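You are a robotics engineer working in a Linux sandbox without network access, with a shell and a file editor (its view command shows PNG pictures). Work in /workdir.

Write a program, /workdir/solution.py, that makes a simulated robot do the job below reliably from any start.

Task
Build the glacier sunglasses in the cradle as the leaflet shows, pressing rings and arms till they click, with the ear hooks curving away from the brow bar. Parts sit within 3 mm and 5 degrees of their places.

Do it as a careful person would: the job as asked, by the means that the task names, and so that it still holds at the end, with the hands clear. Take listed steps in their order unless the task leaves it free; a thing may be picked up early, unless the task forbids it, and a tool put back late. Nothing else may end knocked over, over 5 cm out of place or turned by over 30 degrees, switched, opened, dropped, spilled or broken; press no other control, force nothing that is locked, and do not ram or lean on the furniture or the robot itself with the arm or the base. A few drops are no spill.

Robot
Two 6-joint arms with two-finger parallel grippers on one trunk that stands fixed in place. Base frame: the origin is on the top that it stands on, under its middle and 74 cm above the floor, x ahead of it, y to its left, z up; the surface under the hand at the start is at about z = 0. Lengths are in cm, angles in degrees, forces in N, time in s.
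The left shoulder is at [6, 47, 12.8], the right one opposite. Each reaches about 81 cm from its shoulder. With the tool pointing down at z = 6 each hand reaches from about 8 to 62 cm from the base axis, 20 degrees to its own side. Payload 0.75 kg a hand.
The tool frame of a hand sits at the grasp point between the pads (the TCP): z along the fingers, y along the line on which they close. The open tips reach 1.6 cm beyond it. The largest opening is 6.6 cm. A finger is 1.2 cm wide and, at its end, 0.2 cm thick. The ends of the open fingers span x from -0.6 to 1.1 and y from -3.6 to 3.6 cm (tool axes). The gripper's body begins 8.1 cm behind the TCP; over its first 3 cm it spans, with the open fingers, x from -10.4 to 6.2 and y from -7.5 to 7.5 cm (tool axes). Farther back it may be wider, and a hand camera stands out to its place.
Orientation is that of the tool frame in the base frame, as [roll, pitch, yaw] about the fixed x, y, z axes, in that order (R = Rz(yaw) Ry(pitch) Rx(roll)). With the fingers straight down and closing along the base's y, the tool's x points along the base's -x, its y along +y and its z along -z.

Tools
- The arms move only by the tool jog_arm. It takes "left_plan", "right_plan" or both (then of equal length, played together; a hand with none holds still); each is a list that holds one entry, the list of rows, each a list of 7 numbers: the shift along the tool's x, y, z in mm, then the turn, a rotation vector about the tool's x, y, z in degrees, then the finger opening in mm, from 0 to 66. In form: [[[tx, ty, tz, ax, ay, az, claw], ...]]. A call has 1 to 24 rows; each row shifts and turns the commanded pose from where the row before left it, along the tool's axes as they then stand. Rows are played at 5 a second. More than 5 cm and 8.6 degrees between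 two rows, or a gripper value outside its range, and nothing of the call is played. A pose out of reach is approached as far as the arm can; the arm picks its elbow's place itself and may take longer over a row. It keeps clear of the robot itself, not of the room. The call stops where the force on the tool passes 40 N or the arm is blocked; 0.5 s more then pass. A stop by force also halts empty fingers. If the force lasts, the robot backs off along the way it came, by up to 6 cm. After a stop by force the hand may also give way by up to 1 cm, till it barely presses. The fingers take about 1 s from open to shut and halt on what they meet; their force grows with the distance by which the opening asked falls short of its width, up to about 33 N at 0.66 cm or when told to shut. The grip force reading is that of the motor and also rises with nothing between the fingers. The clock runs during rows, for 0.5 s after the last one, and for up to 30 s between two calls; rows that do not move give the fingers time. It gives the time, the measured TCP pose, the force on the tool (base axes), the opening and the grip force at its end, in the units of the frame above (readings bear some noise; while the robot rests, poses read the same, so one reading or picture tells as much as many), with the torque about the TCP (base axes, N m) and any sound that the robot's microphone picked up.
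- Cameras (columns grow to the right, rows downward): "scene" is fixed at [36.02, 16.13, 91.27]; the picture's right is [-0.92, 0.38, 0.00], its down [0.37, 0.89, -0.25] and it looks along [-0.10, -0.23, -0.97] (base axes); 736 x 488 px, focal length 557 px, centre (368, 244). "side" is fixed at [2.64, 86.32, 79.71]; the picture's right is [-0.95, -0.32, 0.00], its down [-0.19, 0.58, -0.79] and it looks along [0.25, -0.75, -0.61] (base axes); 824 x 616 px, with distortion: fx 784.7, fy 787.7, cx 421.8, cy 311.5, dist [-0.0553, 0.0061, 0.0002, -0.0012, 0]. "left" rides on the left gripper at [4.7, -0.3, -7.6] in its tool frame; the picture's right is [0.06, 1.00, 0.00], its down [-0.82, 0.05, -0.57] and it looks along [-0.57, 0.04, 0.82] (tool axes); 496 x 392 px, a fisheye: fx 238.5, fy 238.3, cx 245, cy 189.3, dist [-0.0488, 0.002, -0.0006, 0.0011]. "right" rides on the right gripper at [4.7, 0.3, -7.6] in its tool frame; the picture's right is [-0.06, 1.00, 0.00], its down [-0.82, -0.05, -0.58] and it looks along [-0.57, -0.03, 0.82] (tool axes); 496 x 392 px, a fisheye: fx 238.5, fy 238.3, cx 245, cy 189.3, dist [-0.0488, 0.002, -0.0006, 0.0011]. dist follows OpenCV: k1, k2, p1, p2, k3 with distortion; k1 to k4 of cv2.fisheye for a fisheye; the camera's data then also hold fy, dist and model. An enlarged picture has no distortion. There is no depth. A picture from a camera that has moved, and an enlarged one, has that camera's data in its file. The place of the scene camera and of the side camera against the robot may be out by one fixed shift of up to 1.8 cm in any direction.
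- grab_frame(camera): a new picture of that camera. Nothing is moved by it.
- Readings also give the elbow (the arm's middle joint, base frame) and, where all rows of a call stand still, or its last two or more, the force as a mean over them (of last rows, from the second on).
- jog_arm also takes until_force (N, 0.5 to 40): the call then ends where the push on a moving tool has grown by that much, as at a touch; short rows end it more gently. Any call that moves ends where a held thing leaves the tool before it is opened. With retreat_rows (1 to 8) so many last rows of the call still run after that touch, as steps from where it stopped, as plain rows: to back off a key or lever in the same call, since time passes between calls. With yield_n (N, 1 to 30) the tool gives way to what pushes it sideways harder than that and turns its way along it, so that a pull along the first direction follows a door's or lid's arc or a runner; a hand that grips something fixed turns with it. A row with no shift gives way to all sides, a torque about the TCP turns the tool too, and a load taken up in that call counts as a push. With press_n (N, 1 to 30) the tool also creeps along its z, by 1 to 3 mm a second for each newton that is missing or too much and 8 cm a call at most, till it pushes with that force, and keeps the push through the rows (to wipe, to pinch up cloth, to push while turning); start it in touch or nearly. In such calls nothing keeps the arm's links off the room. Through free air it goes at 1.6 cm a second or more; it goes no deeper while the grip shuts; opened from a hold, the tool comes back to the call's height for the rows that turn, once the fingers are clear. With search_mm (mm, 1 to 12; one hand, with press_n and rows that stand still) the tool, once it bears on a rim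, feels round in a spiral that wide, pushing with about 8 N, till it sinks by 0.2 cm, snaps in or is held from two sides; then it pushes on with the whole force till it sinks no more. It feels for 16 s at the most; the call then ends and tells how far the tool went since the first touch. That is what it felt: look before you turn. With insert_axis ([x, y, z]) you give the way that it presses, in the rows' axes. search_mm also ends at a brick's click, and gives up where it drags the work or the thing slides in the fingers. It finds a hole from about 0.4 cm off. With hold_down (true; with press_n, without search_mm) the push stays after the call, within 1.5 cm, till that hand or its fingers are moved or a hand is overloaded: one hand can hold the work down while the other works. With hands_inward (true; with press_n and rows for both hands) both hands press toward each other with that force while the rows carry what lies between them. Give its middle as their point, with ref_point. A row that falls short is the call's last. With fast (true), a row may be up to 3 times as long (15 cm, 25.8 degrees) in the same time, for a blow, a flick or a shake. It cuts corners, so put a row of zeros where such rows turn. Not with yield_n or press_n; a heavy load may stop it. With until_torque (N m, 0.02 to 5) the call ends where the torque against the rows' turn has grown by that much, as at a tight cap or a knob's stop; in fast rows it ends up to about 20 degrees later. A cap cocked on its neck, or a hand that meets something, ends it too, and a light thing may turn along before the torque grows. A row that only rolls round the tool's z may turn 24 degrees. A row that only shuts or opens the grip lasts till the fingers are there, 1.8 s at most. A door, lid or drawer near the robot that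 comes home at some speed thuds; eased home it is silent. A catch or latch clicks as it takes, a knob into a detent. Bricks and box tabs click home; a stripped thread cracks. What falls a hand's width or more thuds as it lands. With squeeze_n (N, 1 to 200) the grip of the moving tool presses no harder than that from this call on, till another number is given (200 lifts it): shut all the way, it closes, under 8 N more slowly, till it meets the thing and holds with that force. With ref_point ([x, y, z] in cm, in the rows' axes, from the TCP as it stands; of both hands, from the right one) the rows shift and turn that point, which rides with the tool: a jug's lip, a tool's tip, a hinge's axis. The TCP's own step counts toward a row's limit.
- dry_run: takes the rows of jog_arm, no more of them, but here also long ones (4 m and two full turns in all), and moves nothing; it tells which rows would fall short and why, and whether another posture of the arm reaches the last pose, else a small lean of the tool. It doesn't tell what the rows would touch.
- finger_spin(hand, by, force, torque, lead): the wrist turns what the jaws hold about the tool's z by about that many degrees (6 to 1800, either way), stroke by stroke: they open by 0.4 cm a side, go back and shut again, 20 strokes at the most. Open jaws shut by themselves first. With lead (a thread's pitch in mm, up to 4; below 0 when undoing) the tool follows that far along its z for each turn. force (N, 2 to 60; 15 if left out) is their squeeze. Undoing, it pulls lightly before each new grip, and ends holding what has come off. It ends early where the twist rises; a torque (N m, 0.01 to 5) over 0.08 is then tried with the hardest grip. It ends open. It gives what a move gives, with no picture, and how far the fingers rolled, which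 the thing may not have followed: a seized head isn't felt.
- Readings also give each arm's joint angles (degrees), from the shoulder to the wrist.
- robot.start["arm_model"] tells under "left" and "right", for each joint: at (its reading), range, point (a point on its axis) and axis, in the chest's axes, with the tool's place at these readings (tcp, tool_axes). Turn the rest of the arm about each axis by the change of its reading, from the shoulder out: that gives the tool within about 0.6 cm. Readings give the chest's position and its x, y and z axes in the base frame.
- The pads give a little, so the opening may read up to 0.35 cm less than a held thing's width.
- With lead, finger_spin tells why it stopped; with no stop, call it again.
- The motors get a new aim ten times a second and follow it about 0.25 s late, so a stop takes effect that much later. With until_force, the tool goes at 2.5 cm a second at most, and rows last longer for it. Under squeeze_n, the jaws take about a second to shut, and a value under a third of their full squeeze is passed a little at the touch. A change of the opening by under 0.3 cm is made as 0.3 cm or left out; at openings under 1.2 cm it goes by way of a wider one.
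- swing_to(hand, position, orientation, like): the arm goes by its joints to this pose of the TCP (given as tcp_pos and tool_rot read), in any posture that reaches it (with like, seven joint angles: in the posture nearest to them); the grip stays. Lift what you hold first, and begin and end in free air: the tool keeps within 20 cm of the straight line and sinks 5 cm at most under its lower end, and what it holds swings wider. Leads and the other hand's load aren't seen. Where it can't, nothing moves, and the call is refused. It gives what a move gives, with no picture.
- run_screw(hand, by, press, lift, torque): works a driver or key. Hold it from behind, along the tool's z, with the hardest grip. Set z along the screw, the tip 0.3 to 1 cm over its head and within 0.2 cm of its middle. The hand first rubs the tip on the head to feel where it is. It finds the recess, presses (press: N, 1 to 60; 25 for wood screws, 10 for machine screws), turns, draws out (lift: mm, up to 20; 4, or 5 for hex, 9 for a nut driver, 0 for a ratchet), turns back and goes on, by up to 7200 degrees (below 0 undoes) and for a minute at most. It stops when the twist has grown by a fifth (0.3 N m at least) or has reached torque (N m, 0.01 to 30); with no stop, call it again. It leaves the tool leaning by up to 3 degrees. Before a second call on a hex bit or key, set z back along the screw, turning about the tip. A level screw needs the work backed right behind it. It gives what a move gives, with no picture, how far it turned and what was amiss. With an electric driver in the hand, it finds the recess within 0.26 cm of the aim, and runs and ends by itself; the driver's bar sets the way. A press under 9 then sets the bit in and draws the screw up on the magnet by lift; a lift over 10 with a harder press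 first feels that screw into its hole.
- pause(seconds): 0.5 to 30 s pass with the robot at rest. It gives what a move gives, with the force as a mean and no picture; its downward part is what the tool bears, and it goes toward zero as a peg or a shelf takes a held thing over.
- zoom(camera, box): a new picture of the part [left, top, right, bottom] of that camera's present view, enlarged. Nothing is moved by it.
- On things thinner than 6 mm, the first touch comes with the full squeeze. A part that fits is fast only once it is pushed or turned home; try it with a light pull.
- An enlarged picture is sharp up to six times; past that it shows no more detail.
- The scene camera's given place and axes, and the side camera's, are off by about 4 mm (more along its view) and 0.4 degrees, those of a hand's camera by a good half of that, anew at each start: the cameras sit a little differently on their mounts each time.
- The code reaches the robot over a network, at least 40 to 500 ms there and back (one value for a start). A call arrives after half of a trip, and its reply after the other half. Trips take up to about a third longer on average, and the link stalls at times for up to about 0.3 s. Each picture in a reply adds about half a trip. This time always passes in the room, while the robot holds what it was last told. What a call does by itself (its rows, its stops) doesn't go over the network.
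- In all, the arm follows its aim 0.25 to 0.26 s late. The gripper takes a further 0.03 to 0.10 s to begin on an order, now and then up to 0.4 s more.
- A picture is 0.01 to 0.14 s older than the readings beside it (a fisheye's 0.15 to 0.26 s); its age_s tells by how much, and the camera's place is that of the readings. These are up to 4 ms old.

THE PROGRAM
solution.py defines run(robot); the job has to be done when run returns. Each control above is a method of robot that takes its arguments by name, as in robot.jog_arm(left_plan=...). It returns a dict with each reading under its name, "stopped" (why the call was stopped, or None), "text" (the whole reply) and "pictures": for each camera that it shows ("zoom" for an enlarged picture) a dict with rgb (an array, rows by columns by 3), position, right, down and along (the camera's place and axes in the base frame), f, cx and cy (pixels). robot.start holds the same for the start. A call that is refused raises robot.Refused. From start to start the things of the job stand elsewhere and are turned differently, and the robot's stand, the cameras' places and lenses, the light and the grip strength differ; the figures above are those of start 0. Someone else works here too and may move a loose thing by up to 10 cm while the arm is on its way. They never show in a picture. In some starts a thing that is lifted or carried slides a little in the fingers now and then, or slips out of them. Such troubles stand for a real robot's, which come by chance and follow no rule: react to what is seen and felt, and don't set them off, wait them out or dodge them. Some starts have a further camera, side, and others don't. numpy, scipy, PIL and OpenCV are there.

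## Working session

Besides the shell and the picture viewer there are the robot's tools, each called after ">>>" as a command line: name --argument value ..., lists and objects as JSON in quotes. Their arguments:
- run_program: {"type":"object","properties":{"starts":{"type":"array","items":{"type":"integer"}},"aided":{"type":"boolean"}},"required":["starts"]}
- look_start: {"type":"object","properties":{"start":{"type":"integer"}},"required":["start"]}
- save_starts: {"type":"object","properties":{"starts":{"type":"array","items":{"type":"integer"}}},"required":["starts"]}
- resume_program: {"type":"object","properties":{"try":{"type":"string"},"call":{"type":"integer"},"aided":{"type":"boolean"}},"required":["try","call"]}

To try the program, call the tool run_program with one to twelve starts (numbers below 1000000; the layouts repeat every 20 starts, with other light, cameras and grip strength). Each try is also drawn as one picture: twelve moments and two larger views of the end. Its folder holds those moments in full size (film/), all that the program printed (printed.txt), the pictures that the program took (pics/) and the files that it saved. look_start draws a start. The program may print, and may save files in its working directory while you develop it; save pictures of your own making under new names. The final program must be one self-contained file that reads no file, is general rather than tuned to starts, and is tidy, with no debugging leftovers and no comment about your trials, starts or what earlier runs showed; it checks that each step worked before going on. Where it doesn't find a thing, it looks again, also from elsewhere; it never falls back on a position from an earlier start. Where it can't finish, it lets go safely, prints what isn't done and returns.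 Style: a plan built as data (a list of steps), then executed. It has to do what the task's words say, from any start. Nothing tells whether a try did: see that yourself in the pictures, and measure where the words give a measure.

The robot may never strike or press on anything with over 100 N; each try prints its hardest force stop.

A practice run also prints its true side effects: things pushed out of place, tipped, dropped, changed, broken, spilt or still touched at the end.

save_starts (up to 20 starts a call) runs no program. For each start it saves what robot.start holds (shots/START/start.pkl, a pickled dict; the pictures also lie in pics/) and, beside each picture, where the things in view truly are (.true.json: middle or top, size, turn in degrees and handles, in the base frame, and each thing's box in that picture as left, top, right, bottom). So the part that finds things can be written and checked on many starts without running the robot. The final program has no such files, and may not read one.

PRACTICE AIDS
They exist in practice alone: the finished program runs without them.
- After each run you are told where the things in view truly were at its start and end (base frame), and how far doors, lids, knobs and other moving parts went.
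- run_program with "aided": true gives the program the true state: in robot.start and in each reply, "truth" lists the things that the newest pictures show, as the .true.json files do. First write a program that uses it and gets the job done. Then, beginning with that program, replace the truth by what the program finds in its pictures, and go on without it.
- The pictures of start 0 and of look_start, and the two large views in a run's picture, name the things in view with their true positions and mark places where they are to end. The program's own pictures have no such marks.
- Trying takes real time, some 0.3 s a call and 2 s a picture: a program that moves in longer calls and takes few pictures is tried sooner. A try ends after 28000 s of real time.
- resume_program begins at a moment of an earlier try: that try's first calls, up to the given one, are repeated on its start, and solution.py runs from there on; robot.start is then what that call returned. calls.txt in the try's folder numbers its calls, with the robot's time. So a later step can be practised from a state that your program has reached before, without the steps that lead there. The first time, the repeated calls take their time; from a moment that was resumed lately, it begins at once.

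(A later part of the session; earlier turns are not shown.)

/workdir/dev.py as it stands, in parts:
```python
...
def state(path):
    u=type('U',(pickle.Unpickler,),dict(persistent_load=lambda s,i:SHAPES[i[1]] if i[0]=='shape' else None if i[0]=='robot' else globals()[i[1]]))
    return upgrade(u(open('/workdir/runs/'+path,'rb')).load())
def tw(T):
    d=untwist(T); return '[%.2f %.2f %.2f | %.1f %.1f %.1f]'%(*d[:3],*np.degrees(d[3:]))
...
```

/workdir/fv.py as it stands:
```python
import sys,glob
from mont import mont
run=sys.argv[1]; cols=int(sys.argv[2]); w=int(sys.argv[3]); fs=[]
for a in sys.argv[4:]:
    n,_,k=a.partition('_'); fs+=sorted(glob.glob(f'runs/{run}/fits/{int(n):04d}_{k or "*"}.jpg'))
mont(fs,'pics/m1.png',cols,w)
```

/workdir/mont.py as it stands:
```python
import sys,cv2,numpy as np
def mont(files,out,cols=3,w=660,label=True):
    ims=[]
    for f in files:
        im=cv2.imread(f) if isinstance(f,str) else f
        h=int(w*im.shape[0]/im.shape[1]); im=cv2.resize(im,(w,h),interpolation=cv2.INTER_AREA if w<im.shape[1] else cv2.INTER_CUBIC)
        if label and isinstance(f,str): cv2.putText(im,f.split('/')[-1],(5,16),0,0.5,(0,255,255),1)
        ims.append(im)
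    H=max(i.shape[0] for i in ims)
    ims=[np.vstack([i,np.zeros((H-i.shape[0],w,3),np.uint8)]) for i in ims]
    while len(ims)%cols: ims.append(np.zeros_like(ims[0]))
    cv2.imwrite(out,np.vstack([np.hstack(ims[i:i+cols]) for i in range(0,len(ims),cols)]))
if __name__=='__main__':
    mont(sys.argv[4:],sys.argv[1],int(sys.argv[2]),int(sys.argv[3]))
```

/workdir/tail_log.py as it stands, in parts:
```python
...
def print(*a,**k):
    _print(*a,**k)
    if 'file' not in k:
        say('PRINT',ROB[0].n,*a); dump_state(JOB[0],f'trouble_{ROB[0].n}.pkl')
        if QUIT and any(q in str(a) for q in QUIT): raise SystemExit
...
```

View /workdir/pics/m1.png

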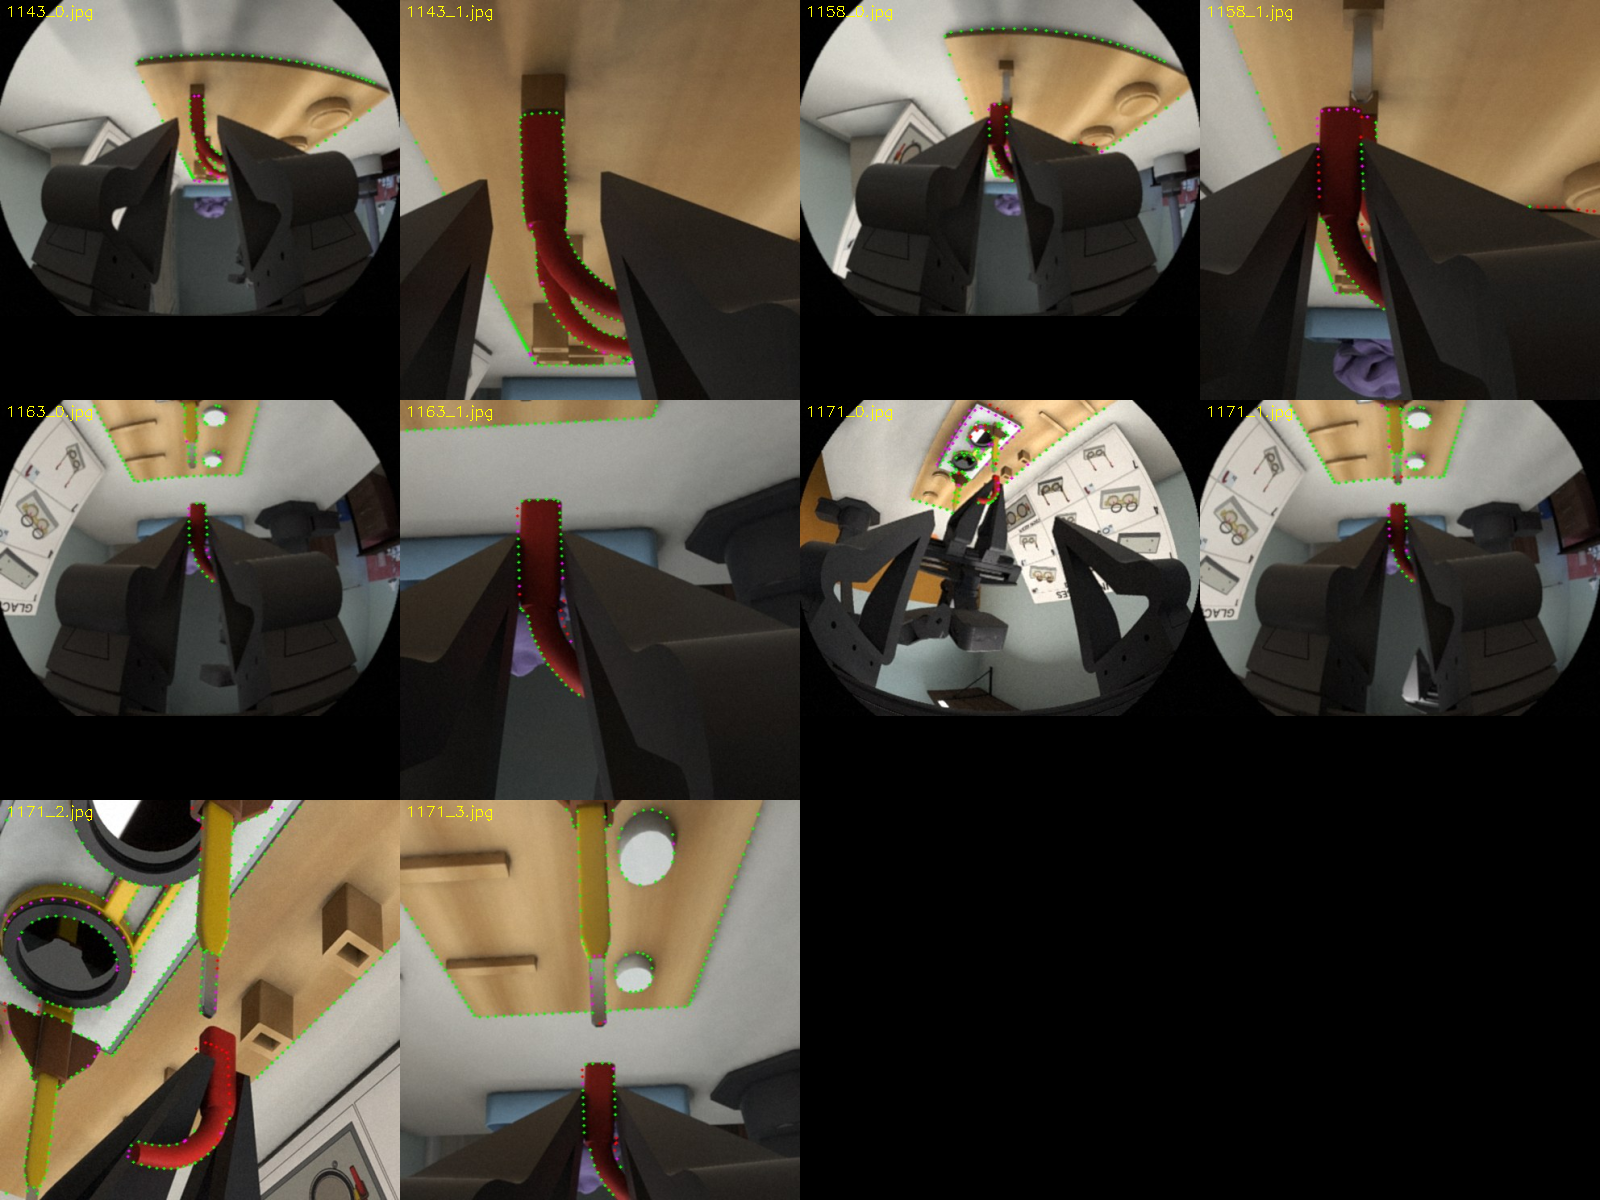

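```bash
cd /workdir && python fv.py 018_start37 3 496 893_2 893_3 902_1 909_1 838_2 838_3; grep "DONE" runs/018_start37/dev.txt; cat > an29.py <<'E'
from dev import *
import sys
for r in sys.argv[1:]:
  print(r)
  for s in sorted(glob.glob(f'runs/{r}/state_*.pkl'),key=lambda s:int(s.split('_')[-1][:-4])):
    j=state(s[5:]); f=j.parts.get('frame')
    print(' ',s.split('_')[-1][:-4],'cr',tw(j.scene.cradle.T),'fr',f and tw(f.T),*[k[0]+'a'+tw(j.parts[k].local) for k in('left arm',) if k in j.parts])
E
python an29.py 018_start37
```

```text
DONE frame [0.03 -0.02 2.67 | -0.1 -0.8 0.1] TRUE 0.1 0.0 3.2 yaw 0 tilt 0 ERR -0.1 0.0 0.1
DONE left lens [0.05 3.59 0.22 | -1.9 0.9 -0.1] TRUE 0.1 3.6 2.9 yaw -2 tilt 0 ERR -0.0 0.0 0.1
DONE right lens [0.01 -3.62 0.22 | 1.1 1.4 0.3] TRUE -0.1 -3.5 2.9 yaw -2 tilt 0 ERR -0.0 -0.1 0.1
DONE left ring [-0.01 3.65 0.47 | 0.1 0.7 -0.6] TRUE -0.1 3.7 3.3 yaw 3 tilt 0 ERR 0.1 -0.0 0.0
DONE right ring [-0.01 -3.58 0.43 | -0.3 -0.3 -0.4] TRUE 0.0 -3.7 3.3 yaw 3 tilt 0 ERR 0.0 -0.0 0.0
DONE left arm [0.80 7.06 0.42 | -0.0 0.2 -0.0] TRUE 0.6 6.9 8.8 yaw 2 tilt 0 ERR 0.0 0.1 0.0
DONE right arm [0.83 -7.08 0.45 | -0.2 0.1 -0.0] TRUE 0.8 -7.0 8.8 yaw 0 tilt 0 ERR 0.1 -0.1 0.0
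DONE left shield [-0.01 0.03 0.93 | -0.2 0.4 0.3] TRUE 0.6 7.2 5.3 yaw 1 tilt 0 ERR 0.2 -0.1 0.4
018_start37
  100 cr [-0.10 0.08 -0.01 | 0.0 0.3 0.2] fr None
  173 cr [-0.03 0.05 0.02 | 0.1 0.7 0.0] fr [0.03 0.02 2.68 | -0.0 -0.2 0.1]
  261 cr [-0.02 -0.00 0.01 | 0.0 0.5 0.1] fr [0.06 -0.02 2.70 | 0.1 -0.3 0.1]
  311 cr [-0.01 -0.00 0.01 | -0.0 0.5 0.0] fr [-0.04 0.04 2.69 | -0.1 -0.3 -1.3]
  388 cr [-0.01 -0.02 0.00 | -0.0 0.6 -0.1] fr [-0.03 0.04 2.68 | 0.5 -0.7 -1.3]
  489 cr [0.03 -0.06 0.00 | -0.0 0.5 -0.0] fr [0.04 0.02 2.64 | -0.6 -0.6 1.2]
  582 cr [0.05 -0.03 0.00 | -0.0 0.5 -0.0] fr [-0.03 -0.17 2.61 | -0.3 0.0 1.3]
  662 cr [0.03 -0.03 0.00 | -0.0 0.4 0.0] fr [-0.03 -0.14 2.66 | -0.2 -0.1 1.2] la[0.80 7.06 0.42 | -0.0 0.2 -0.0]
  770 cr [0.04 0.04 0.00 | -0.0 0.4 0.0] fr [0.06 -0.01 2.64 | 0.2 -0.3 0.0] la[0.79 7.07 0.42 | -0.1 0.2 -0.0]
```

View /workdir/pics/m1.png

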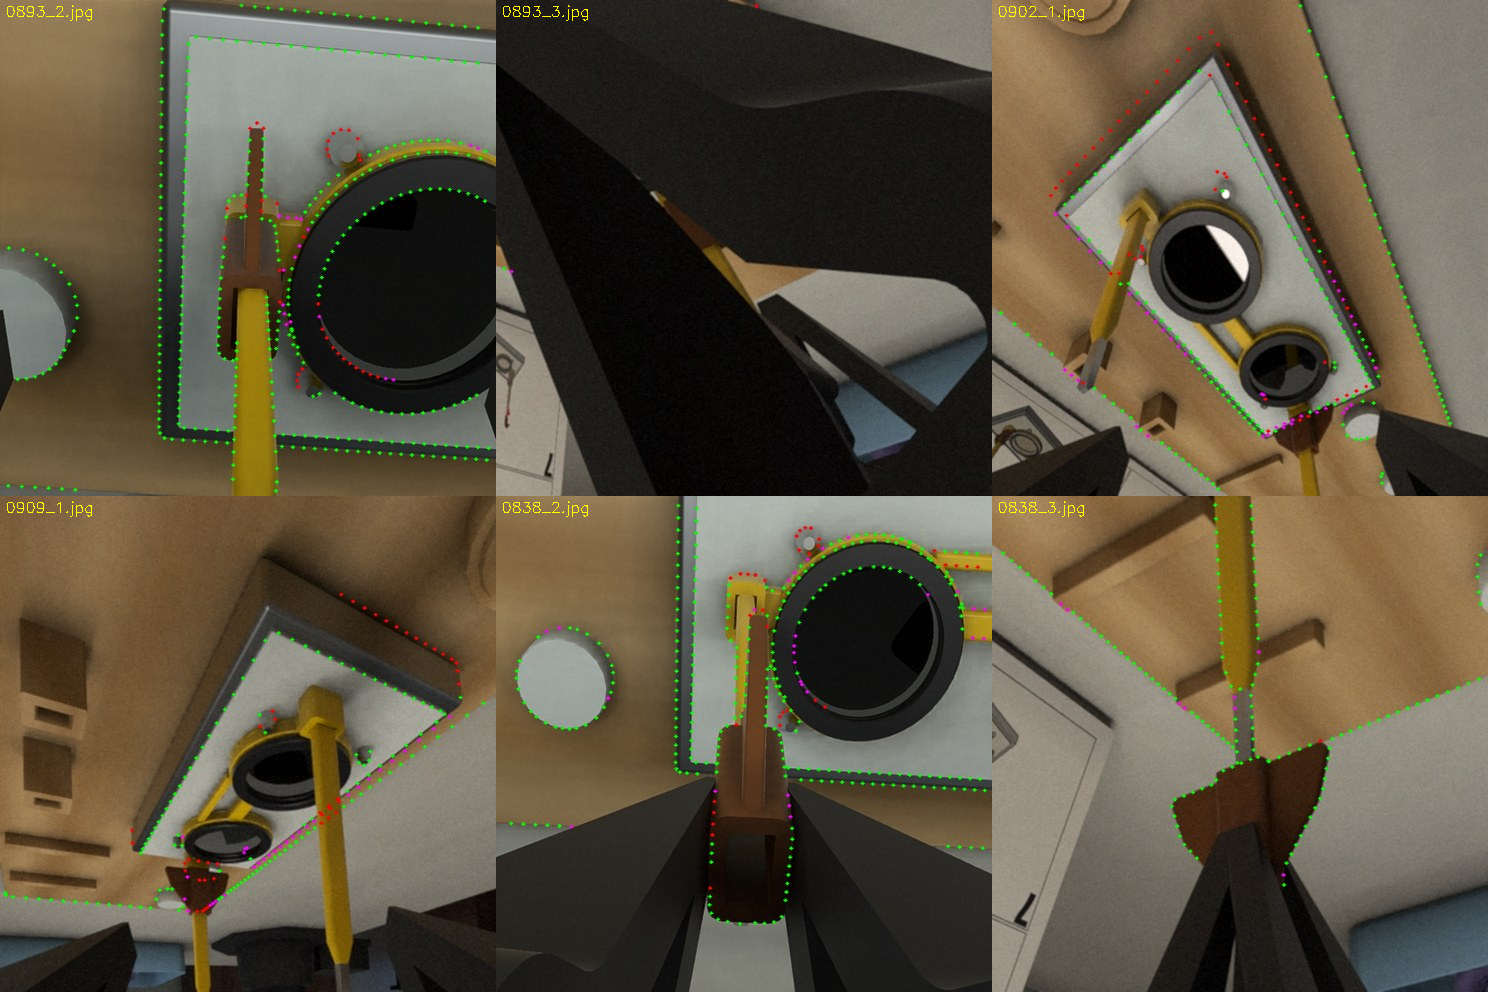

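```bash
cd /workdir && grep "cand" runs/018_start37/dev.txt | sed -n '/./p' | awk 'NR>0' | grep -n "" | sed -n '37,54p' | cut -c1-100; for s in 38 39; do echo == $s; grep -v "cand\|look@\|=advance" runs/018_start$s/dev.txt | awk '/#### frame/{p=1} /DONE frame/{print; exit} p' | cut -c1-150; done
```

```text
37:    cand [0.90 0.08 2.76 | -7.4 -0.6 -179.4] 6 103
38:    cand [0.85 -0.01 2.72 | -8.3 -1.5 -179.6] 7 94
39:    cand [0.06 -0.19 3.18 | -178.2 -1.9 1.4] 46 186
40:    cand [0.07 -0.30 3.16 | -177.0 -1.5 1.8] 40 201
41:    cand [-0.72 19.50 2.00 | -1.0 -173.8 -1.6] 3 235
42:    cand [-0.74 19.48 2.03 | 2.5 -174.2 -4.7] 1 235
43:    cand [-2.92 19.54 1.94 | -171.6 -19.2 -12.0] 2 218
44:    cand [-2.93 19.52 1.95 | -171.1 -19.6 -12.0] 1 213
45:    cand [-1.20 19.43 1.01 | 10.5 -11.0 -178.9] 0 98
46:    cand [-1.22 19.41 1.00 | -8.3 11.2 178.5] 0 92
47:    cand [-2.92 19.07 0.73 | -8.2 -7.8 3.0] 0 76
48:    cand [-2.96 19.02 0.73 | -8.8 -7.8 3.3] 0 86
49:    cand [-2.97 18.96 0.73 | -6.8 -8.7 2.3] 0 93
50:    cand [-2.97 18.95 0.73 | -6.4 -8.6 2.1] 0 91
51:    cand [-0.84 18.96 2.17 | -6.5 -176.8 -7.8] 1 239
52:    cand [-0.86 18.96 2.19 | -6.2 -176.9 -7.8] 1 223
53:    cand [-0.26 18.24 1.99 | -175.1 31.3 11.1] 0 234
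54:    cand [-0.26 18.24 1.99 | -175.1 31.3 11.1] 0 224
== 38
#### frame @99 t=186
 =first_leg@99 frame 1.5 left w5.5/0 goal
grip@101 frame [8.58 16.50 1.77 | -2.4 -0.3 -0.7]
 =behold@106 frame [8.50 16.54 1.63 | -0.4 0.7 0.2] TRUE 8.5 16.5 2.1 yaw 0 tilt 0 ERR 0.0 0.0 0.1
 =behold@112 frame [8.50 16.53 1.58 | -0.1 0.8 0.1] TRUE 8.5 16.5 2.1 yaw 0 tilt 0 ERR 0.0 0.0 0.1
 =grip@117 [-0.05 0.03 -0.00 | -0.3 -0.3 0.1] F3 w5.41 c0
 =behold@126 frame [0.08 -0.02 0.01 | -0.1 0.6 -0.2] TRUE 8.5 16.4 4.1 yaw 0 tilt 1 ERR 0.0 -0.0 -0.0
 =behold@132 frame [0.08 -0.01 -0.01 | 0.1 0.6 -0.3] TRUE -0.2 -0.2 5.1 yaw 0 tilt 2 ERR -0.0 -0.1 0.2
 =behold@141 frame [0.08 -0.00 -0.02 | 1.0 0.4 -0.2] TRUE 0.0 -0.4 5.1 yaw 0 tilt 1 ERR -0.0 -0.1 0.1
 =behold@151 frame [0.08 0.00 0.00 | 1.1 0.3 -0.2] TRUE 0.0 -0.5 3.9 yaw 0 tilt 0 ERR 0.0 -0.0 0.1
 =line_up@151 2 [0.03 0.04 0.83 | 0.1 0.0 0.0]
 =ease [-0.03 -0.42 2.86 | 0.1 0.2 -0.1] F-1 w5.41 c0
let_go@155 left F-1 w5.41 c0
 =behold@167 frame [0.07 0.13 2.99 | -2.1 -2.4 0.3] TRUE 0.1 -0.4 3.5 yaw 0 tilt 3 ERR -0.1 -0.0 0.1
 =gauge@167 frame [0.07 0.13 2.99 | -2.1 -2.5 0.3] TRUE 0.1 -0.4 3.5 yaw 0 tilt 3 ERR -0.1 -0.0 0.1
PRINT 167 frame: the frame is not in its place
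search@168 frame missed 0
examine@168 frame [-0.   -0.55  3.19]
 =examine@184 True [0.06 -0.45 2.97 | -2.0 -2.6 0.4] TRUE 0.1 -0.4 3.5 yaw 0 tilt 3 ERR -0.1 -0.0 0.1
#### frame @184 t=345
 =first_leg@184 frame 1.2 right w5.5/0 goal
grip@184 frame [0.06 -0.45 2.97 | -2.0 -2.6 0.4]
 =behold@189 frame [0.08 -0.44 2.99 | -2.3 -2.4 0.4] TRUE 0.1 -0.4 3.5 yaw 0 tilt 3 ERR -0.1 -0.0 0.1
 =behold@195 frame [0.08 -0.47 3.00 | -2.5 -2.5 0.4] TRUE 0.1 -0.4 3.5 yaw 0 tilt 3 ERR -0.1 -0.1 0.1
 =grip@199 [0.12 0.03 0.19 | -0.2 0.2 0.1] F4 w5.41 c0
 =behold@206 frame [-0.13 -0.02 -0.18 | -1.3 -0.6 0.1] TRUE 0.1 -0.3 5.1 yaw 0 tilt 3 ERR 0.0 -0.1 0.1
 =behold@210 frame [-0.13 -0.02 -0.19 | -1.3 -0.6 0.1] TRUE 0.0 0.1 6.0 yaw 0 tilt 1 ERR -0.0 -0.1 0.1
 =behold@220 frame [-0.13 -0.01 -0.22 | -1.3 -0.1 0.3] TRUE -0.1 0.1 5.1 yaw -1 tilt 0 ERR 0.0 -0.1 0.1
 =behold@232 frame [-0.14 -0.03 -0.22 | -1.3 0.2 0.2] TRUE 0.0 0.1 4.0 yaw 0 tilt 0 ERR -0.0 -0.1 0.1
 =line_up@232 2 [-0.02 0.04 0.94 | -0.3 -0.2 0.1]
 =ease [0.02 0.11 2.91 | 0.2 -0.3 0.2] F3 w5.41 c0
PRINT 237 frame: the frame does not go straight down
#### frame @242 t=468
 =first_leg@242 NONE
set_aside@242 right
 =ease [-11.84 9.98 0.35 | 0.6 -0.6 0.5] F4 w5.41 c0
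let_go@253 right F4 w5.41 c0
PRINT 262 frame: no grasp brings the frame to its place
search@263 frame missed 0
examine@263 frame [-11.84   9.98   0.95]
 =examine@280 True [-11.61 9.91 0.13 | -0.0 -0.3 1.6] TRUE -11.7 9.9 0.6 yaw 2 tilt 0 ERR 0.1 0.0 0.1
#### frame @280 t=548
 =first_leg@280 frame 1.5 right w5.5/0 goal
grip@282 frame [-11.61 9.91 0.13 | -0.0 -0.3 1.6]
 =behold@287 frame [-11.74 9.93 0.03 | 0.2 -0.2 1.3] TRUE -11.7 9.9 0.6 yaw 2 tilt 0 ERR -0.0 0.0 0.0
 =behold@293 frame [-11.71 9.93 0.01 | 0.2 -0.2 1.4] TRUE -11.7 9.9 0.6 yaw 2 tilt 0 ERR -0.0 0.0 0.0
 =grip@299 [0.14 -0.01 0.05 | -0.2 0.3 0.0] F4 w5.41 c0
 =behold@308 frame [-0.12 -0.02 -0.03 | -0.1 -0.9 -0.2] TRUE -11.6 10.0 2.7 yaw 2 tilt 1 ERR -0.0 0.0 0.0
 =behold@313 frame [-0.10 -0.02 -0.03 | -0.1 -1.2 -0.3] TRUE -0.2 0.0 6.1 yaw 0 tilt 1 ERR 0.0 -0.0 0.1
 =behold@322 frame [-0.09 -0.01 -0.07 | -0.0 -0.6 -0.1] TRUE 0.1 0.0 5.5 yaw -1 tilt 0 ERR 0.0 -0.0 0.1
 =behold@334 frame [-0.10 -0.02 -0.07 | -0.0 -0.3 -0.2] TRUE 0.0 -0.1 4.0 yaw 0 tilt 0 ERR 0.0 -0.1 0.1
 =behold@346 frame [-0.10 -0.03 -0.07 | -0.0 -0.1 -0.2] TRUE 0.0 0.0 4.1 yaw 0 tilt 0 ERR 0.0 -0.1 0.1
 =behold@352 frame [-0.11 -0.03 -0.06 | 0.0 -0.1 -0.2] TRUE 0.0 -0.1 4.0 yaw 0 tilt 0 ERR -0.0 -0.0 0.1
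 =line_up@352 2 [-0.00 -0.04 0.94 | -0.4 -0.1 0.1]
 =ease [-0.03 -0.12 2.68 | 0.0 -0.0 -0.2] F3 w5.41 c0
let_go@360 right F3 w5.41 c0
 =behold@373 frame [0.07 -0.06 2.66 | -0.4 -0.2 -1.2] TRUE 0.1 -0.1 3.2 yaw -1 tilt 0 ERR -0.1 -0.1 0.1
 =gauge@373 frame [0.07 -0.07 2.66 | -0.4 -0.2 -1.3] TRUE 0.1 -0.1 3.2 yaw -1 tilt 0 ERR -0.0 -0.1 0.1
DONE frame [0.07 -0.07 2.66 | -0.4 -0.2 -1.3] TRUE 0.1 -0.1 3.2 yaw -1 tilt 0 ERR -0.0 -0.1 0.1
== 39
#### frame @101 t=166
 =first_leg@101 frame 2.3 left w5.5/0 goal
grip@103 frame [5.92 21.62 1.41 | -2.2 -11.9 -160.7]
 =behold@108 frame [5.91 21.65 1.37 | -2.1 -11.1 -160.2] TRUE 5.9 21.7 1.9 yaw 199 tilt 8 ERR 0.0 0.0 0.1
 =behold@114 frame [5.91 21.66 1.39 | -2.2 -10.9 -160.3] TRUE 5.9 21.7 1.9 yaw 199 tilt 8 ERR 0.0 0.0 0.1
 =grip@120 [0.07 -0.01 0.09 | -0.2 0.1 -0.2] F3 w5.41 c0
 =behold@128 frame [-0.08 0.00 -0.08 | 0.4 -0.3 -0.0] TRUE 5.9 21.7 3.7 yaw 199 tilt 8 ERR -0.0 0.1 0.1
 =behold@135 frame [-0.08 0.01 -0.06 | 0.1 -0.4 0.0] TRUE 0.1 0.0 7.1 yaw 0 tilt 1 ERR -0.0 -0.0 0.1
 =behold@143 frame [-0.09 0.00 -0.07 | -0.0 -0.1 -0.0] TRUE 0.0 0.0 5.4 yaw 0 tilt 0 ERR -0.0 -0.0 0.1
 =behold@152 frame [-0.10 0.02 -0.07 | 0.1 1.5 0.0] TRUE 0.0 0.1 3.9 yaw 0 tilt 2 ERR -0.0 -0.1 0.1
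 =behold@160 frame [-0.09 0.02 -0.07 | 0.1 1.6 0.0] TRUE 0.0 0.0 4.2 yaw 0 tilt 1 ERR 0.0 -0.0 0.1
 =line_up@160 2 [-0.00 0.01 1.05 | 0.0 -0.1 0.1]
 =ease [0.14 -0.17 2.92 | -0.8 -0.0 0.2] F3 w5.41 c0
let_go@168 left F3 w5.41 c0
 =behold@181 frame [0.15 -0.19 2.96 | -2.1 -3.2 0.2] TRUE 0.2 -0.2 3.5 yaw 0 tilt 3 ERR -0.1 0.0 0.1
 =gauge@181 frame [0.15 -0.19 2.97 | -2.2 -3.2 0.2] TRUE 0.2 -0.2 3.5 yaw 0 tilt 3 ERR -0.1 0.0 0.1
PRINT 181 frame: the frame is not in its place
search@182 frame missed 0
examine@182 frame [0.   0.01 3.22]
 =examine@198 True [0.16 -0.17 2.98 | -2.3 -2.9 0.2] TRUE 0.2 -0.2 3.5 yaw 0 tilt 3 ERR -0.1 0.1 0.1
#### frame @198 t=332
 =first_leg@198 frame 1.3 right w5.5/0 goal
grip@200 frame [0.16 -0.17 2.98 | -2.3 -2.9 0.2]
 =behold@205 frame [0.16 -0.18 2.95 | -2.0 -3.0 0.4] TRUE 0.2 -0.2 3.5 yaw 0 tilt 3 ERR -0.1 0.0 0.1
 =behold@212 frame [0.16 -0.16 2.95 | -2.1 -3.0 0.3] TRUE 0.2 -0.2 3.5 yaw 0 tilt 3 ERR -0.0 0.1 0.1
 =grip@216 [0.05 0.00 -0.05 | 0.0 -0.2 0.2] F6 w5.41 c0
 =behold@224 frame [-0.03 -0.02 0.06 | 0.2 -0.8 -0.3] TRUE 0.2 -0.1 5.2 yaw 0 tilt 3 ERR 0.0 0.0 0.0
 =behold@228 frame [-0.03 -0.02 0.06 | -0.1 -0.6 -0.3] TRUE 0.0 0.0 6.4 yaw 0 tilt 2 ERR 0.0 -0.0 0.1
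 =behold@236 frame [-0.02 -0.01 0.01 | -0.2 -0.1 -0.1] TRUE 0.1 0.1 5.5 yaw 0 tilt 0 ERR -0.0 0.1 0.1
 =behold@248 frame [-0.03 -0.02 0.02 | -0.1 0.2 -0.1] TRUE 0.1 0.0 4.1 yaw 0 tilt 1 ERR -0.0 0.0 0.1
 =behold@257 frame [-0.03 -0.02 0.02 | -0.1 0.3 -0.2] TRUE 0.0 0.0 4.0 yaw 0 tilt 1 ERR 0.0 -0.0 0.1
 =line_up@257 2 [-0.00 -0.02 0.87 | -0.0 -0.1 0.1]
 =ease [0.03 0.07 2.77 | 0.1 0.3 0.2] F2 w5.41 c0
let_go@263 right F2 w5.41 c0
 =behold@276 frame [0.02 0.09 2.64 | -0.1 -0.5 0.3] TRUE 0.0 0.1 3.2 yaw 0 tilt 0 ERR 0.0 -0.0 0.1
 =gauge@276 frame [0.02 0.09 2.64 | -0.1 -0.5 0.3] TRUE 0.0 0.1 3.2 yaw 0 tilt 0 ERR 0.0 -0.0 0.1
DONE frame [0.02 0.09 2.64 | -0.1 -0.5 0.3] TRUE 0.0 0.1 3.2 yaw 0 tilt 0 ERR 0.0 -0.0 0.1
```

```bash
cd /workdir && echo == 23; grep -v "cand\|look@" runs/018_start23/dev.txt | awk '/#### left ring/{p=1} /DONE left ring/{print; exit} p' | grep "line_up\|ease\|PRINT\|adv\|DONE\|first" | cut -c1-130; echo == 31;  grep -v "cand\|look@\|=advance" runs/018_start31/dev.txt | awk '/#### left lens/{p=1} /DONE left lens/{print; exit} p' | cut -c1-140
```

```text
== 23
 =first_leg@337 ring 0.4 left w5.3/12 goal
 =first_leg@337 ring 0.8 right w5.3/24 goal
 =first_leg@337 ring 0.4 left w5.3/12 goal
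 =advance@363 -1.0 0.17 True F2 w6.59 c0
 =advance@367 1.0 1.00 True F-2 w5.22 c0
 =line_up@386 1 [-0.02 0.03 0.49 | 0.6 0.1 0.1]
 =advance@388 -1.0 0.34 False F15 w5.22 c0
 =ease [-0.17 3.64 3.54 | 0.6 -0.1 1.9] F0 w5.22 c0
PRINT 389 left ring: the ring does not go straight down
 =advance@394 1.0 1.50 True F-7 w5.22 c0
 =first_leg@394 ring 0.5 left w5.2/10 goal
 =line_up@407 1 [0.02 0.03 0.63 | 0.9 0.3 0.0]
 =advance@409 -1.0 0.48 False F10 w5.22 c0
 =ease [-0.03 3.50 3.54 | 0.5 -0.1 1.2] F4 w5.22 c0
PRINT 410 left ring: the ring does not go straight down
 =advance@416 1.0 1.50 True F-6 w5.22 c0
 =first_leg@416 ring 0.5 left w5.2/11 goal
 =line_up@439 1 [-0.03 0.03 0.62 | 0.1 -0.0 -0.2]
 =advance@441 -1.0 0.47 False F15 w5.22 c0
 =ease [-0.16 3.61 3.56 | -0.3 -0.2 2.0] F1 w5.22 c0
PRINT 442 left ring: the ring does not go straight down
 =advance@448 1.0 1.50 True F-4 w5.22 c0
 =first_leg@448 ring 0.5 left w5.2/11 goal
 =line_up@468 2 [0.00 0.05 0.57 | 0.3 -0.2 -0.0]
 =advance@469 -1.0 0.42 False F8 w5.22 c0
 =ease [-0.09 3.53 3.54 | -0.2 -0.5 1.4] F3 w5.22 c0
PRINT 470 left ring: the ring does not go straight down
 =advance@476 1.0 1.50 True F-6 w5.22 c0
 =first_leg@476 ring 0.5 left w5.2/11 goal
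 =line_up@518 2 [-0.03 -0.01 0.61 | 0.2 0.1 -0.1]
 =advance@520 -1.0 0.46 False F11 w5.22 c0
 =ease [-0.07 3.49 3.53 | -0.3 -0.4 0.9] F4 w5.22 c0
 =advance@526 1.0 1.00 True F-3 w5.74 c0
 =advance@530 1.0 1.50 True F-7 w6.59 c0
 =advance@554 1.0 2.00 True F-6 w4.51 c1
DONE left ring [-0.01 3.65 0.44 | -0.2 0.6 -0.6] TRUE -0.1 3.6 3.3 yaw -2 tilt 0 ERR 0.0 -0.1 0.0
== 31
#### left lens @188 t=381
 =first_leg@188 lens 0.5 left w4.5/0 goal
 =first_leg@188 lens 0.5 left w4.5/0 goal
 =first_leg@188 lens 0.5 left w4.5/0 goal
grip@191 lens [-2.00 12.50 1.84 | -1.2 0.3 -0.0]
 =behold@197 lens [-2.01 12.55 1.84 | -1.2 -0.3 0.1] TRUE -2.0 12.5 1.9 yaw 0 tilt 0 ERR -0.0 0.1 0.0
 =behold@204 lens [-2.00 12.55 1.85 | -0.8 -0.3 0.0] TRUE -2.0 12.5 1.9 yaw 0 tilt 0 ERR 0.0 0.1 0.1
 =grip@208 [-0.03 -0.02 0.15 | -0.2 0.0 -0.0] F6 w4.45 c0
 =behold@215 lens [-0.04 0.01 -0.13 | 0.5 1.0 -0.2] TRUE -1.9 12.5 3.1 yaw 0 tilt 0 ERR -0.1 0.0 -0.0
 =behold@220 lens [-0.02 0.01 -0.17 | 0.4 1.0 -0.2] TRUE 0.0 3.6 6.8 yaw -1 tilt 1 ERR 0.0 -0.0 0.1
 =behold@231 lens [-0.02 0.01 -0.14 | 0.7 0.7 -0.4] TRUE 0.0 3.7 4.7 yaw -1 tilt 2 ERR -0.0 0.0 0.1
 =behold@243 lens [-0.00 -0.02 -0.16 | -0.5 0.4 -0.3] TRUE 0.1 3.6 3.9 yaw 0 tilt 1 ERR -0.0 -0.0 0.1
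 =behold@250 lens [-0.01 -0.01 -0.16 | -0.3 0.8 -0.3] TRUE 0.0 3.6 4.0 yaw -1 tilt 1 ERR -0.0 0.1 0.1
 =behold@261 lens [-0.00 -0.02 -0.17 | -0.4 0.7 -0.2] TRUE 0.0 3.6 3.7 yaw 0 tilt 1 ERR 0.0 0.0 0.1
 =line_up@261 2 [-0.01 0.03 0.84 | 0.2 0.3 0.1]
 =ease [0.01 3.63 3.70 | 0.2 0.1 -0.2] F3 w4.45 c0
let_go@261 left F3 w4.45 c0
 =behold@275 lens [0.05 3.63 0.49 | 6.8 0.6 0.1] TRUE 0.0 3.7 3.2 yaw 0 tilt 6 ERR 0.0 -0.1 0.0
 =gauge@275 lens [0.05 3.63 0.49 | 6.8 0.6 0.1] TRUE 0.0 3.7 3.2 yaw 0 tilt 6 ERR 0.0 -0.1 0.0
PRINT 275 left lens: the lens is not in its place
search@276 lens missed 0
examine@276 lens [-0.01  3.62  2.95]
 =examine@294 True [-0.01 3.59 3.20 | 3.1 -0.5 -0.4] TRUE 0.0 3.7 3.2 yaw 0 tilt 6 ERR -0.0 -0.1 0.1
#### left lens @294 t=628
true_up@294 lens
 =behold@299 lens [-0.02 3.72 0.56 | 3.7 -1.2 -0.2] TRUE 0.0 3.7 3.2 yaw 0 tilt 6 ERR -0.1 -0.0 0.1
 =behold@306 lens [-0.03 3.73 0.58 | 4.8 -1.7 -0.2] TRUE 0.0 3.7 3.2 yaw 0 tilt 6 ERR -0.1 -0.0 0.1
 =behold@326 lens [-0.00 3.72 0.46 | 3.1 -2.8 -0.0] TRUE 0.0 3.7 3.2 yaw 3 tilt 6 ERR -0.0 0.1 0.0
 =gauge@326 lens [-0.00 3.72 0.46 | 3.1 -2.8 -0.0] TRUE 0.0 3.7 3.2 yaw 3 tilt 6 ERR -0.0 0.1 0.0
PRINT 326 left lens: the lens is not in its place
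search@327 lens missed 0
examine@327 lens [-0.01  3.64  2.98]
 =examine@344 True [0.00 3.74 3.09 | 4.0 -1.0 1.7] TRUE 0.0 3.7 3.2 yaw 3 tilt 6 ERR 0.0 0.0 -0.0
#### left lens @344 t=732
true_up@344 lens
 =behold@349 lens [-0.01 3.72 0.52 | 4.0 -2.1 0.3] TRUE 0.0 3.7 3.2 yaw 3 tilt 6 ERR -0.0 0.1 0.1
 =behold@357 lens [-0.03 3.72 0.55 | 4.9 -2.6 0.4] TRUE 0.0 3.7 3.2 yaw 3 tilt 6 ERR -0.1 0.1 0.1
 =behold@377 lens [0.01 3.64 0.21 | -1.3 0.7 -0.0] TRUE -0.1 3.6 2.9 yaw 3 tilt 0 ERR 0.0 0.0 0.1
 =gauge@377 lens [0.01 3.64 0.21 | -1.3 0.7 -0.0] TRUE -0.1 3.6 2.9 yaw 3 tilt 0 ERR 0.0 0.0 0.1
DONE left lens [0.01 3.64 0.21 | -1.3 0.7 -0.0] TRUE -0.1 3.6 2.9 yaw 3 tilt 0 ERR 0.0 0.0 0.1
```

```bash
cd /workdir && cat an20.py | head -12; python an20.py 018_start31 306 322 | cut -c1-150; python an20.py 018_start31 357 372 | cut -c1-150;  grep -v "cand\|look@" runs/018_start31/dev.txt | grep -A3 "behold@306\|behold@357"
```

```text
from dev import *
import sys
run=sys.argv[1]; a,b=int(sys.argv[2]),int(sys.argv[3])
R=replies(run)
for n in range(a,b+1):
    name,kw,r=R[n]
    side='left' if 'left_plan' in kw else 'right' if 'right_plan' in kw else None
    if name=='jog_arm':
        rows=np.array(kw[side+'_plan'][0]); print(n,side,len(rows),rows[:,:3].sum(0).round(1),'open',rows[-1,6],'->',r[side+'_tcp_pos'],'w',r[side+'_grip_width'],'gf',r[side+'_grip_force'],'F',r[side+'_ft_force'],r['stopped'] or '', re.findall('heard.*',r['text']))
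307 left 15 [-0.7  0.6 15.4] open 62.0 -> [33.29, 3.37, 5.52] w 6.2 gf 0.1 F [1.4, -3.7, 4.3]  []
308 left 18 [0.9 0.8 0.6] open 62.0 -> [33.23, 3.54, 5.39] w 6.2 gf 0.1 F [1.6, -4.0, 4.2]  []
309 left 2 [-0.1  0.1  1.4] open 62.0 -> [33.23, 3.57, 5.29] w 6.2 gf 0.1 F [2.3, -3.3, 4.4]  []
310 left 2 [0. 0. 0.] open 45.5 -> [33.24, 3.63, 5.16] w 4.7 gf 0.1 F [-1.6, 3.7, 1.7]  []
311 left 2 [0. 0. 0.] open 52.0 -> [33.25, 3.65, 5.13] w 5.2 gf 0.1 F [-0.4, 0.1, 2.9]  []
312 left 3 [ 0.4 -0.4 -7. ] open 52.0 -> [33.12, 3.8, 5.11] w 5.2 gf 0.0 F [-1.7, 5.8, -2.7]  []
313 left 3 [-0.8 -0.7 -7. ] open 52.0 -> [33.12, 3.82, 5.47] w 5.2 gf 0.1 F [-0.4, 0.8, -2.3]  []
314 left 3 [-0.9 -0.8 -6.6] open 52.0 -> [33.08, 3.73, 5.7] w 5.2 gf 0.1 F [3.7, -6.4, -2.8]  []
315 left 2 [-0.9 -0.1 -4.4] open 52.0 -> [33.17, 3.61, 5.94] w 5.2 gf 0.1 F [-1.3, 1.5, -6.8]  []
316 left 2 [-0.1  0.3 -2.8] open 52.0 -> [33.4, 3.55, 6.35] w 5.2 gf 0.1 F [9.4, -13.4, -1.6]  []
317 left 2 [0. 0. 0.] open 66.0 -> [33.41, 3.54, 6.44] w 6.6 gf 0.1 F [5.7, -9.0, -2.9]  []
318 left 5 [  0.3  -0.7 -10. ] open 66.0 -> [33.25, 3.76, 6.93] w 6.6 gf 0.0 F [-0.1, 0.2, -6.7]  []
319 left 5 [ -1.2  -1.2 -10. ] open 66.0 -> [33.36, 3.59, 7.96] w 6.6 gf 0.0 F [0.6, -1.3, -6.9]  []
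320 right 15 [-106.6   32.7  115.1] open 66.0 -> [30.51, -11.68, 16.85] w 6.6 gf 0.1 F [1.1, 0.1, 4.4]  []
321 right 2 [0. 0. 0.] open 66.0 -> [30.5, -11.69, 16.81] w 6.6 gf 0.0 F [0.2, -0.3, 3.9]  []
358 left 16 [-1.4  0.4 12.8] open 62.0 -> [33.23, 3.59, 5.48] w 6.3 gf 0.1 F [1.2, -2.1, 4.2]  []
359 left 3 [-0.1  0.1  2.2] open 62.0 -> [33.21, 3.62, 5.25] w 6.3 gf 0.1 F [-1.3, 0.3, 3.5]  []
360 left 2 [0. 0. 0.] open 45.5 -> [33.29, 3.77, 5.06] w 4.55 gf 0.5 F [0.5, -0.3, 4.1]  []
361 left 2 [0. 0. 0.] open 50.5 -> [33.16, 3.59, 5.08] w 5.05 gf 0.1 F [3.1, -5.6, 5.4]  []
362 left 3 [ 0.4 -0.4 -7. ] open 50.5 -> [33.04, 3.77, 5.1] w 5.05 gf 0.1 F [-4.6, 5.8, -2.8]  []
363 left 3 [-0.8 -0.9 -7. ] open 50.5 -> [33.08, 3.66, 5.68] w 5.05 gf 0.1 F [-6.0, 8.5, -2.8]  []
364 left 2 [-0.3 -0.3 -4. ] open 50.5 -> [33.13, 3.65, 5.81] w 5.05 gf 0.0 F [2.6, -4.2, -1.6]  []
365 left 2 [-0.1 -0.4 -2.8] open 50.5 -> [33.16, 3.68, 5.84] w 5.05 gf 0.1 F [1.5, -2.2, -4.7]  []
366 left 2 [ 0.  -0.6 -2.7] open 50.5 -> [33.27, 3.61, 6.03] w 5.05 gf 0.0 F [9.8, -14.8, -2.1]  []
367 left 2 [ 0.8 -0.6 -2.8] open 50.5 -> [33.26, 3.62, 6.06] w 5.05 gf 0.1 F [6.2, -8.0, -4.4]  []
368 left 2 [0. 0. 0.] open 53.999999999999986 -> [33.22, 3.67, 6.13] w 5.35 gf 0.2 F [2.4, -4.1, -4.1]  []
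369 left 5 [  0.3  -0.7 -10. ] open 53.999999999999986 -> [33.12, 3.84, 6.82] w 5.35 gf 0.0 F [1.2, -0.1, -7.8]  []
370 left 4 [-0.7 -1.1 -8.1] open 53.999999999999986 -> [33.15, 3.73, 7.67] w 5.35 gf 0.0 F [-0.1, -0.5, -7.4]  []
371 right 15 [-107.3   34.2  115.2] open 66.0 -> [30.65, -11.65, 17.05] w 6.6 gf 0.0 F [2.0, -1.1, 4.1]  []
372 right 2 [0. 0. 0.] open 66.0 -> [30.7, -11.65, 16.96] w 6.6 gf 0.0 F [1.0, 0.0, 4.6]  []
 =behold@306 lens [-0.03 3.73 0.58 | 4.8 -1.7 -0.2] TRUE 0.0 3.7 3.2 yaw 0 tilt 6 ERR -0.1 -0.0 0.1
 =advance@309 -1.0 0.14 True F4 w6.20 c0
 =advance@316 1.0 1.00 True F-2 w5.20 c0
 =advance@319 1.0 1.50 True F-7 w6.60 c0
--
 =behold@357 lens [-0.03 3.72 0.55 | 4.9 -2.6 0.4] TRUE 0.0 3.7 3.2 yaw 3 tilt 6 ERR -0.1 0.1 0.1
 =advance@359 -1.0 0.22 True F4 w6.30 c0
 =advance@367 1.0 1.00 True F-4 w5.05 c0
 =advance@370 1.0 1.50 True F-7 w5.35 c0
```

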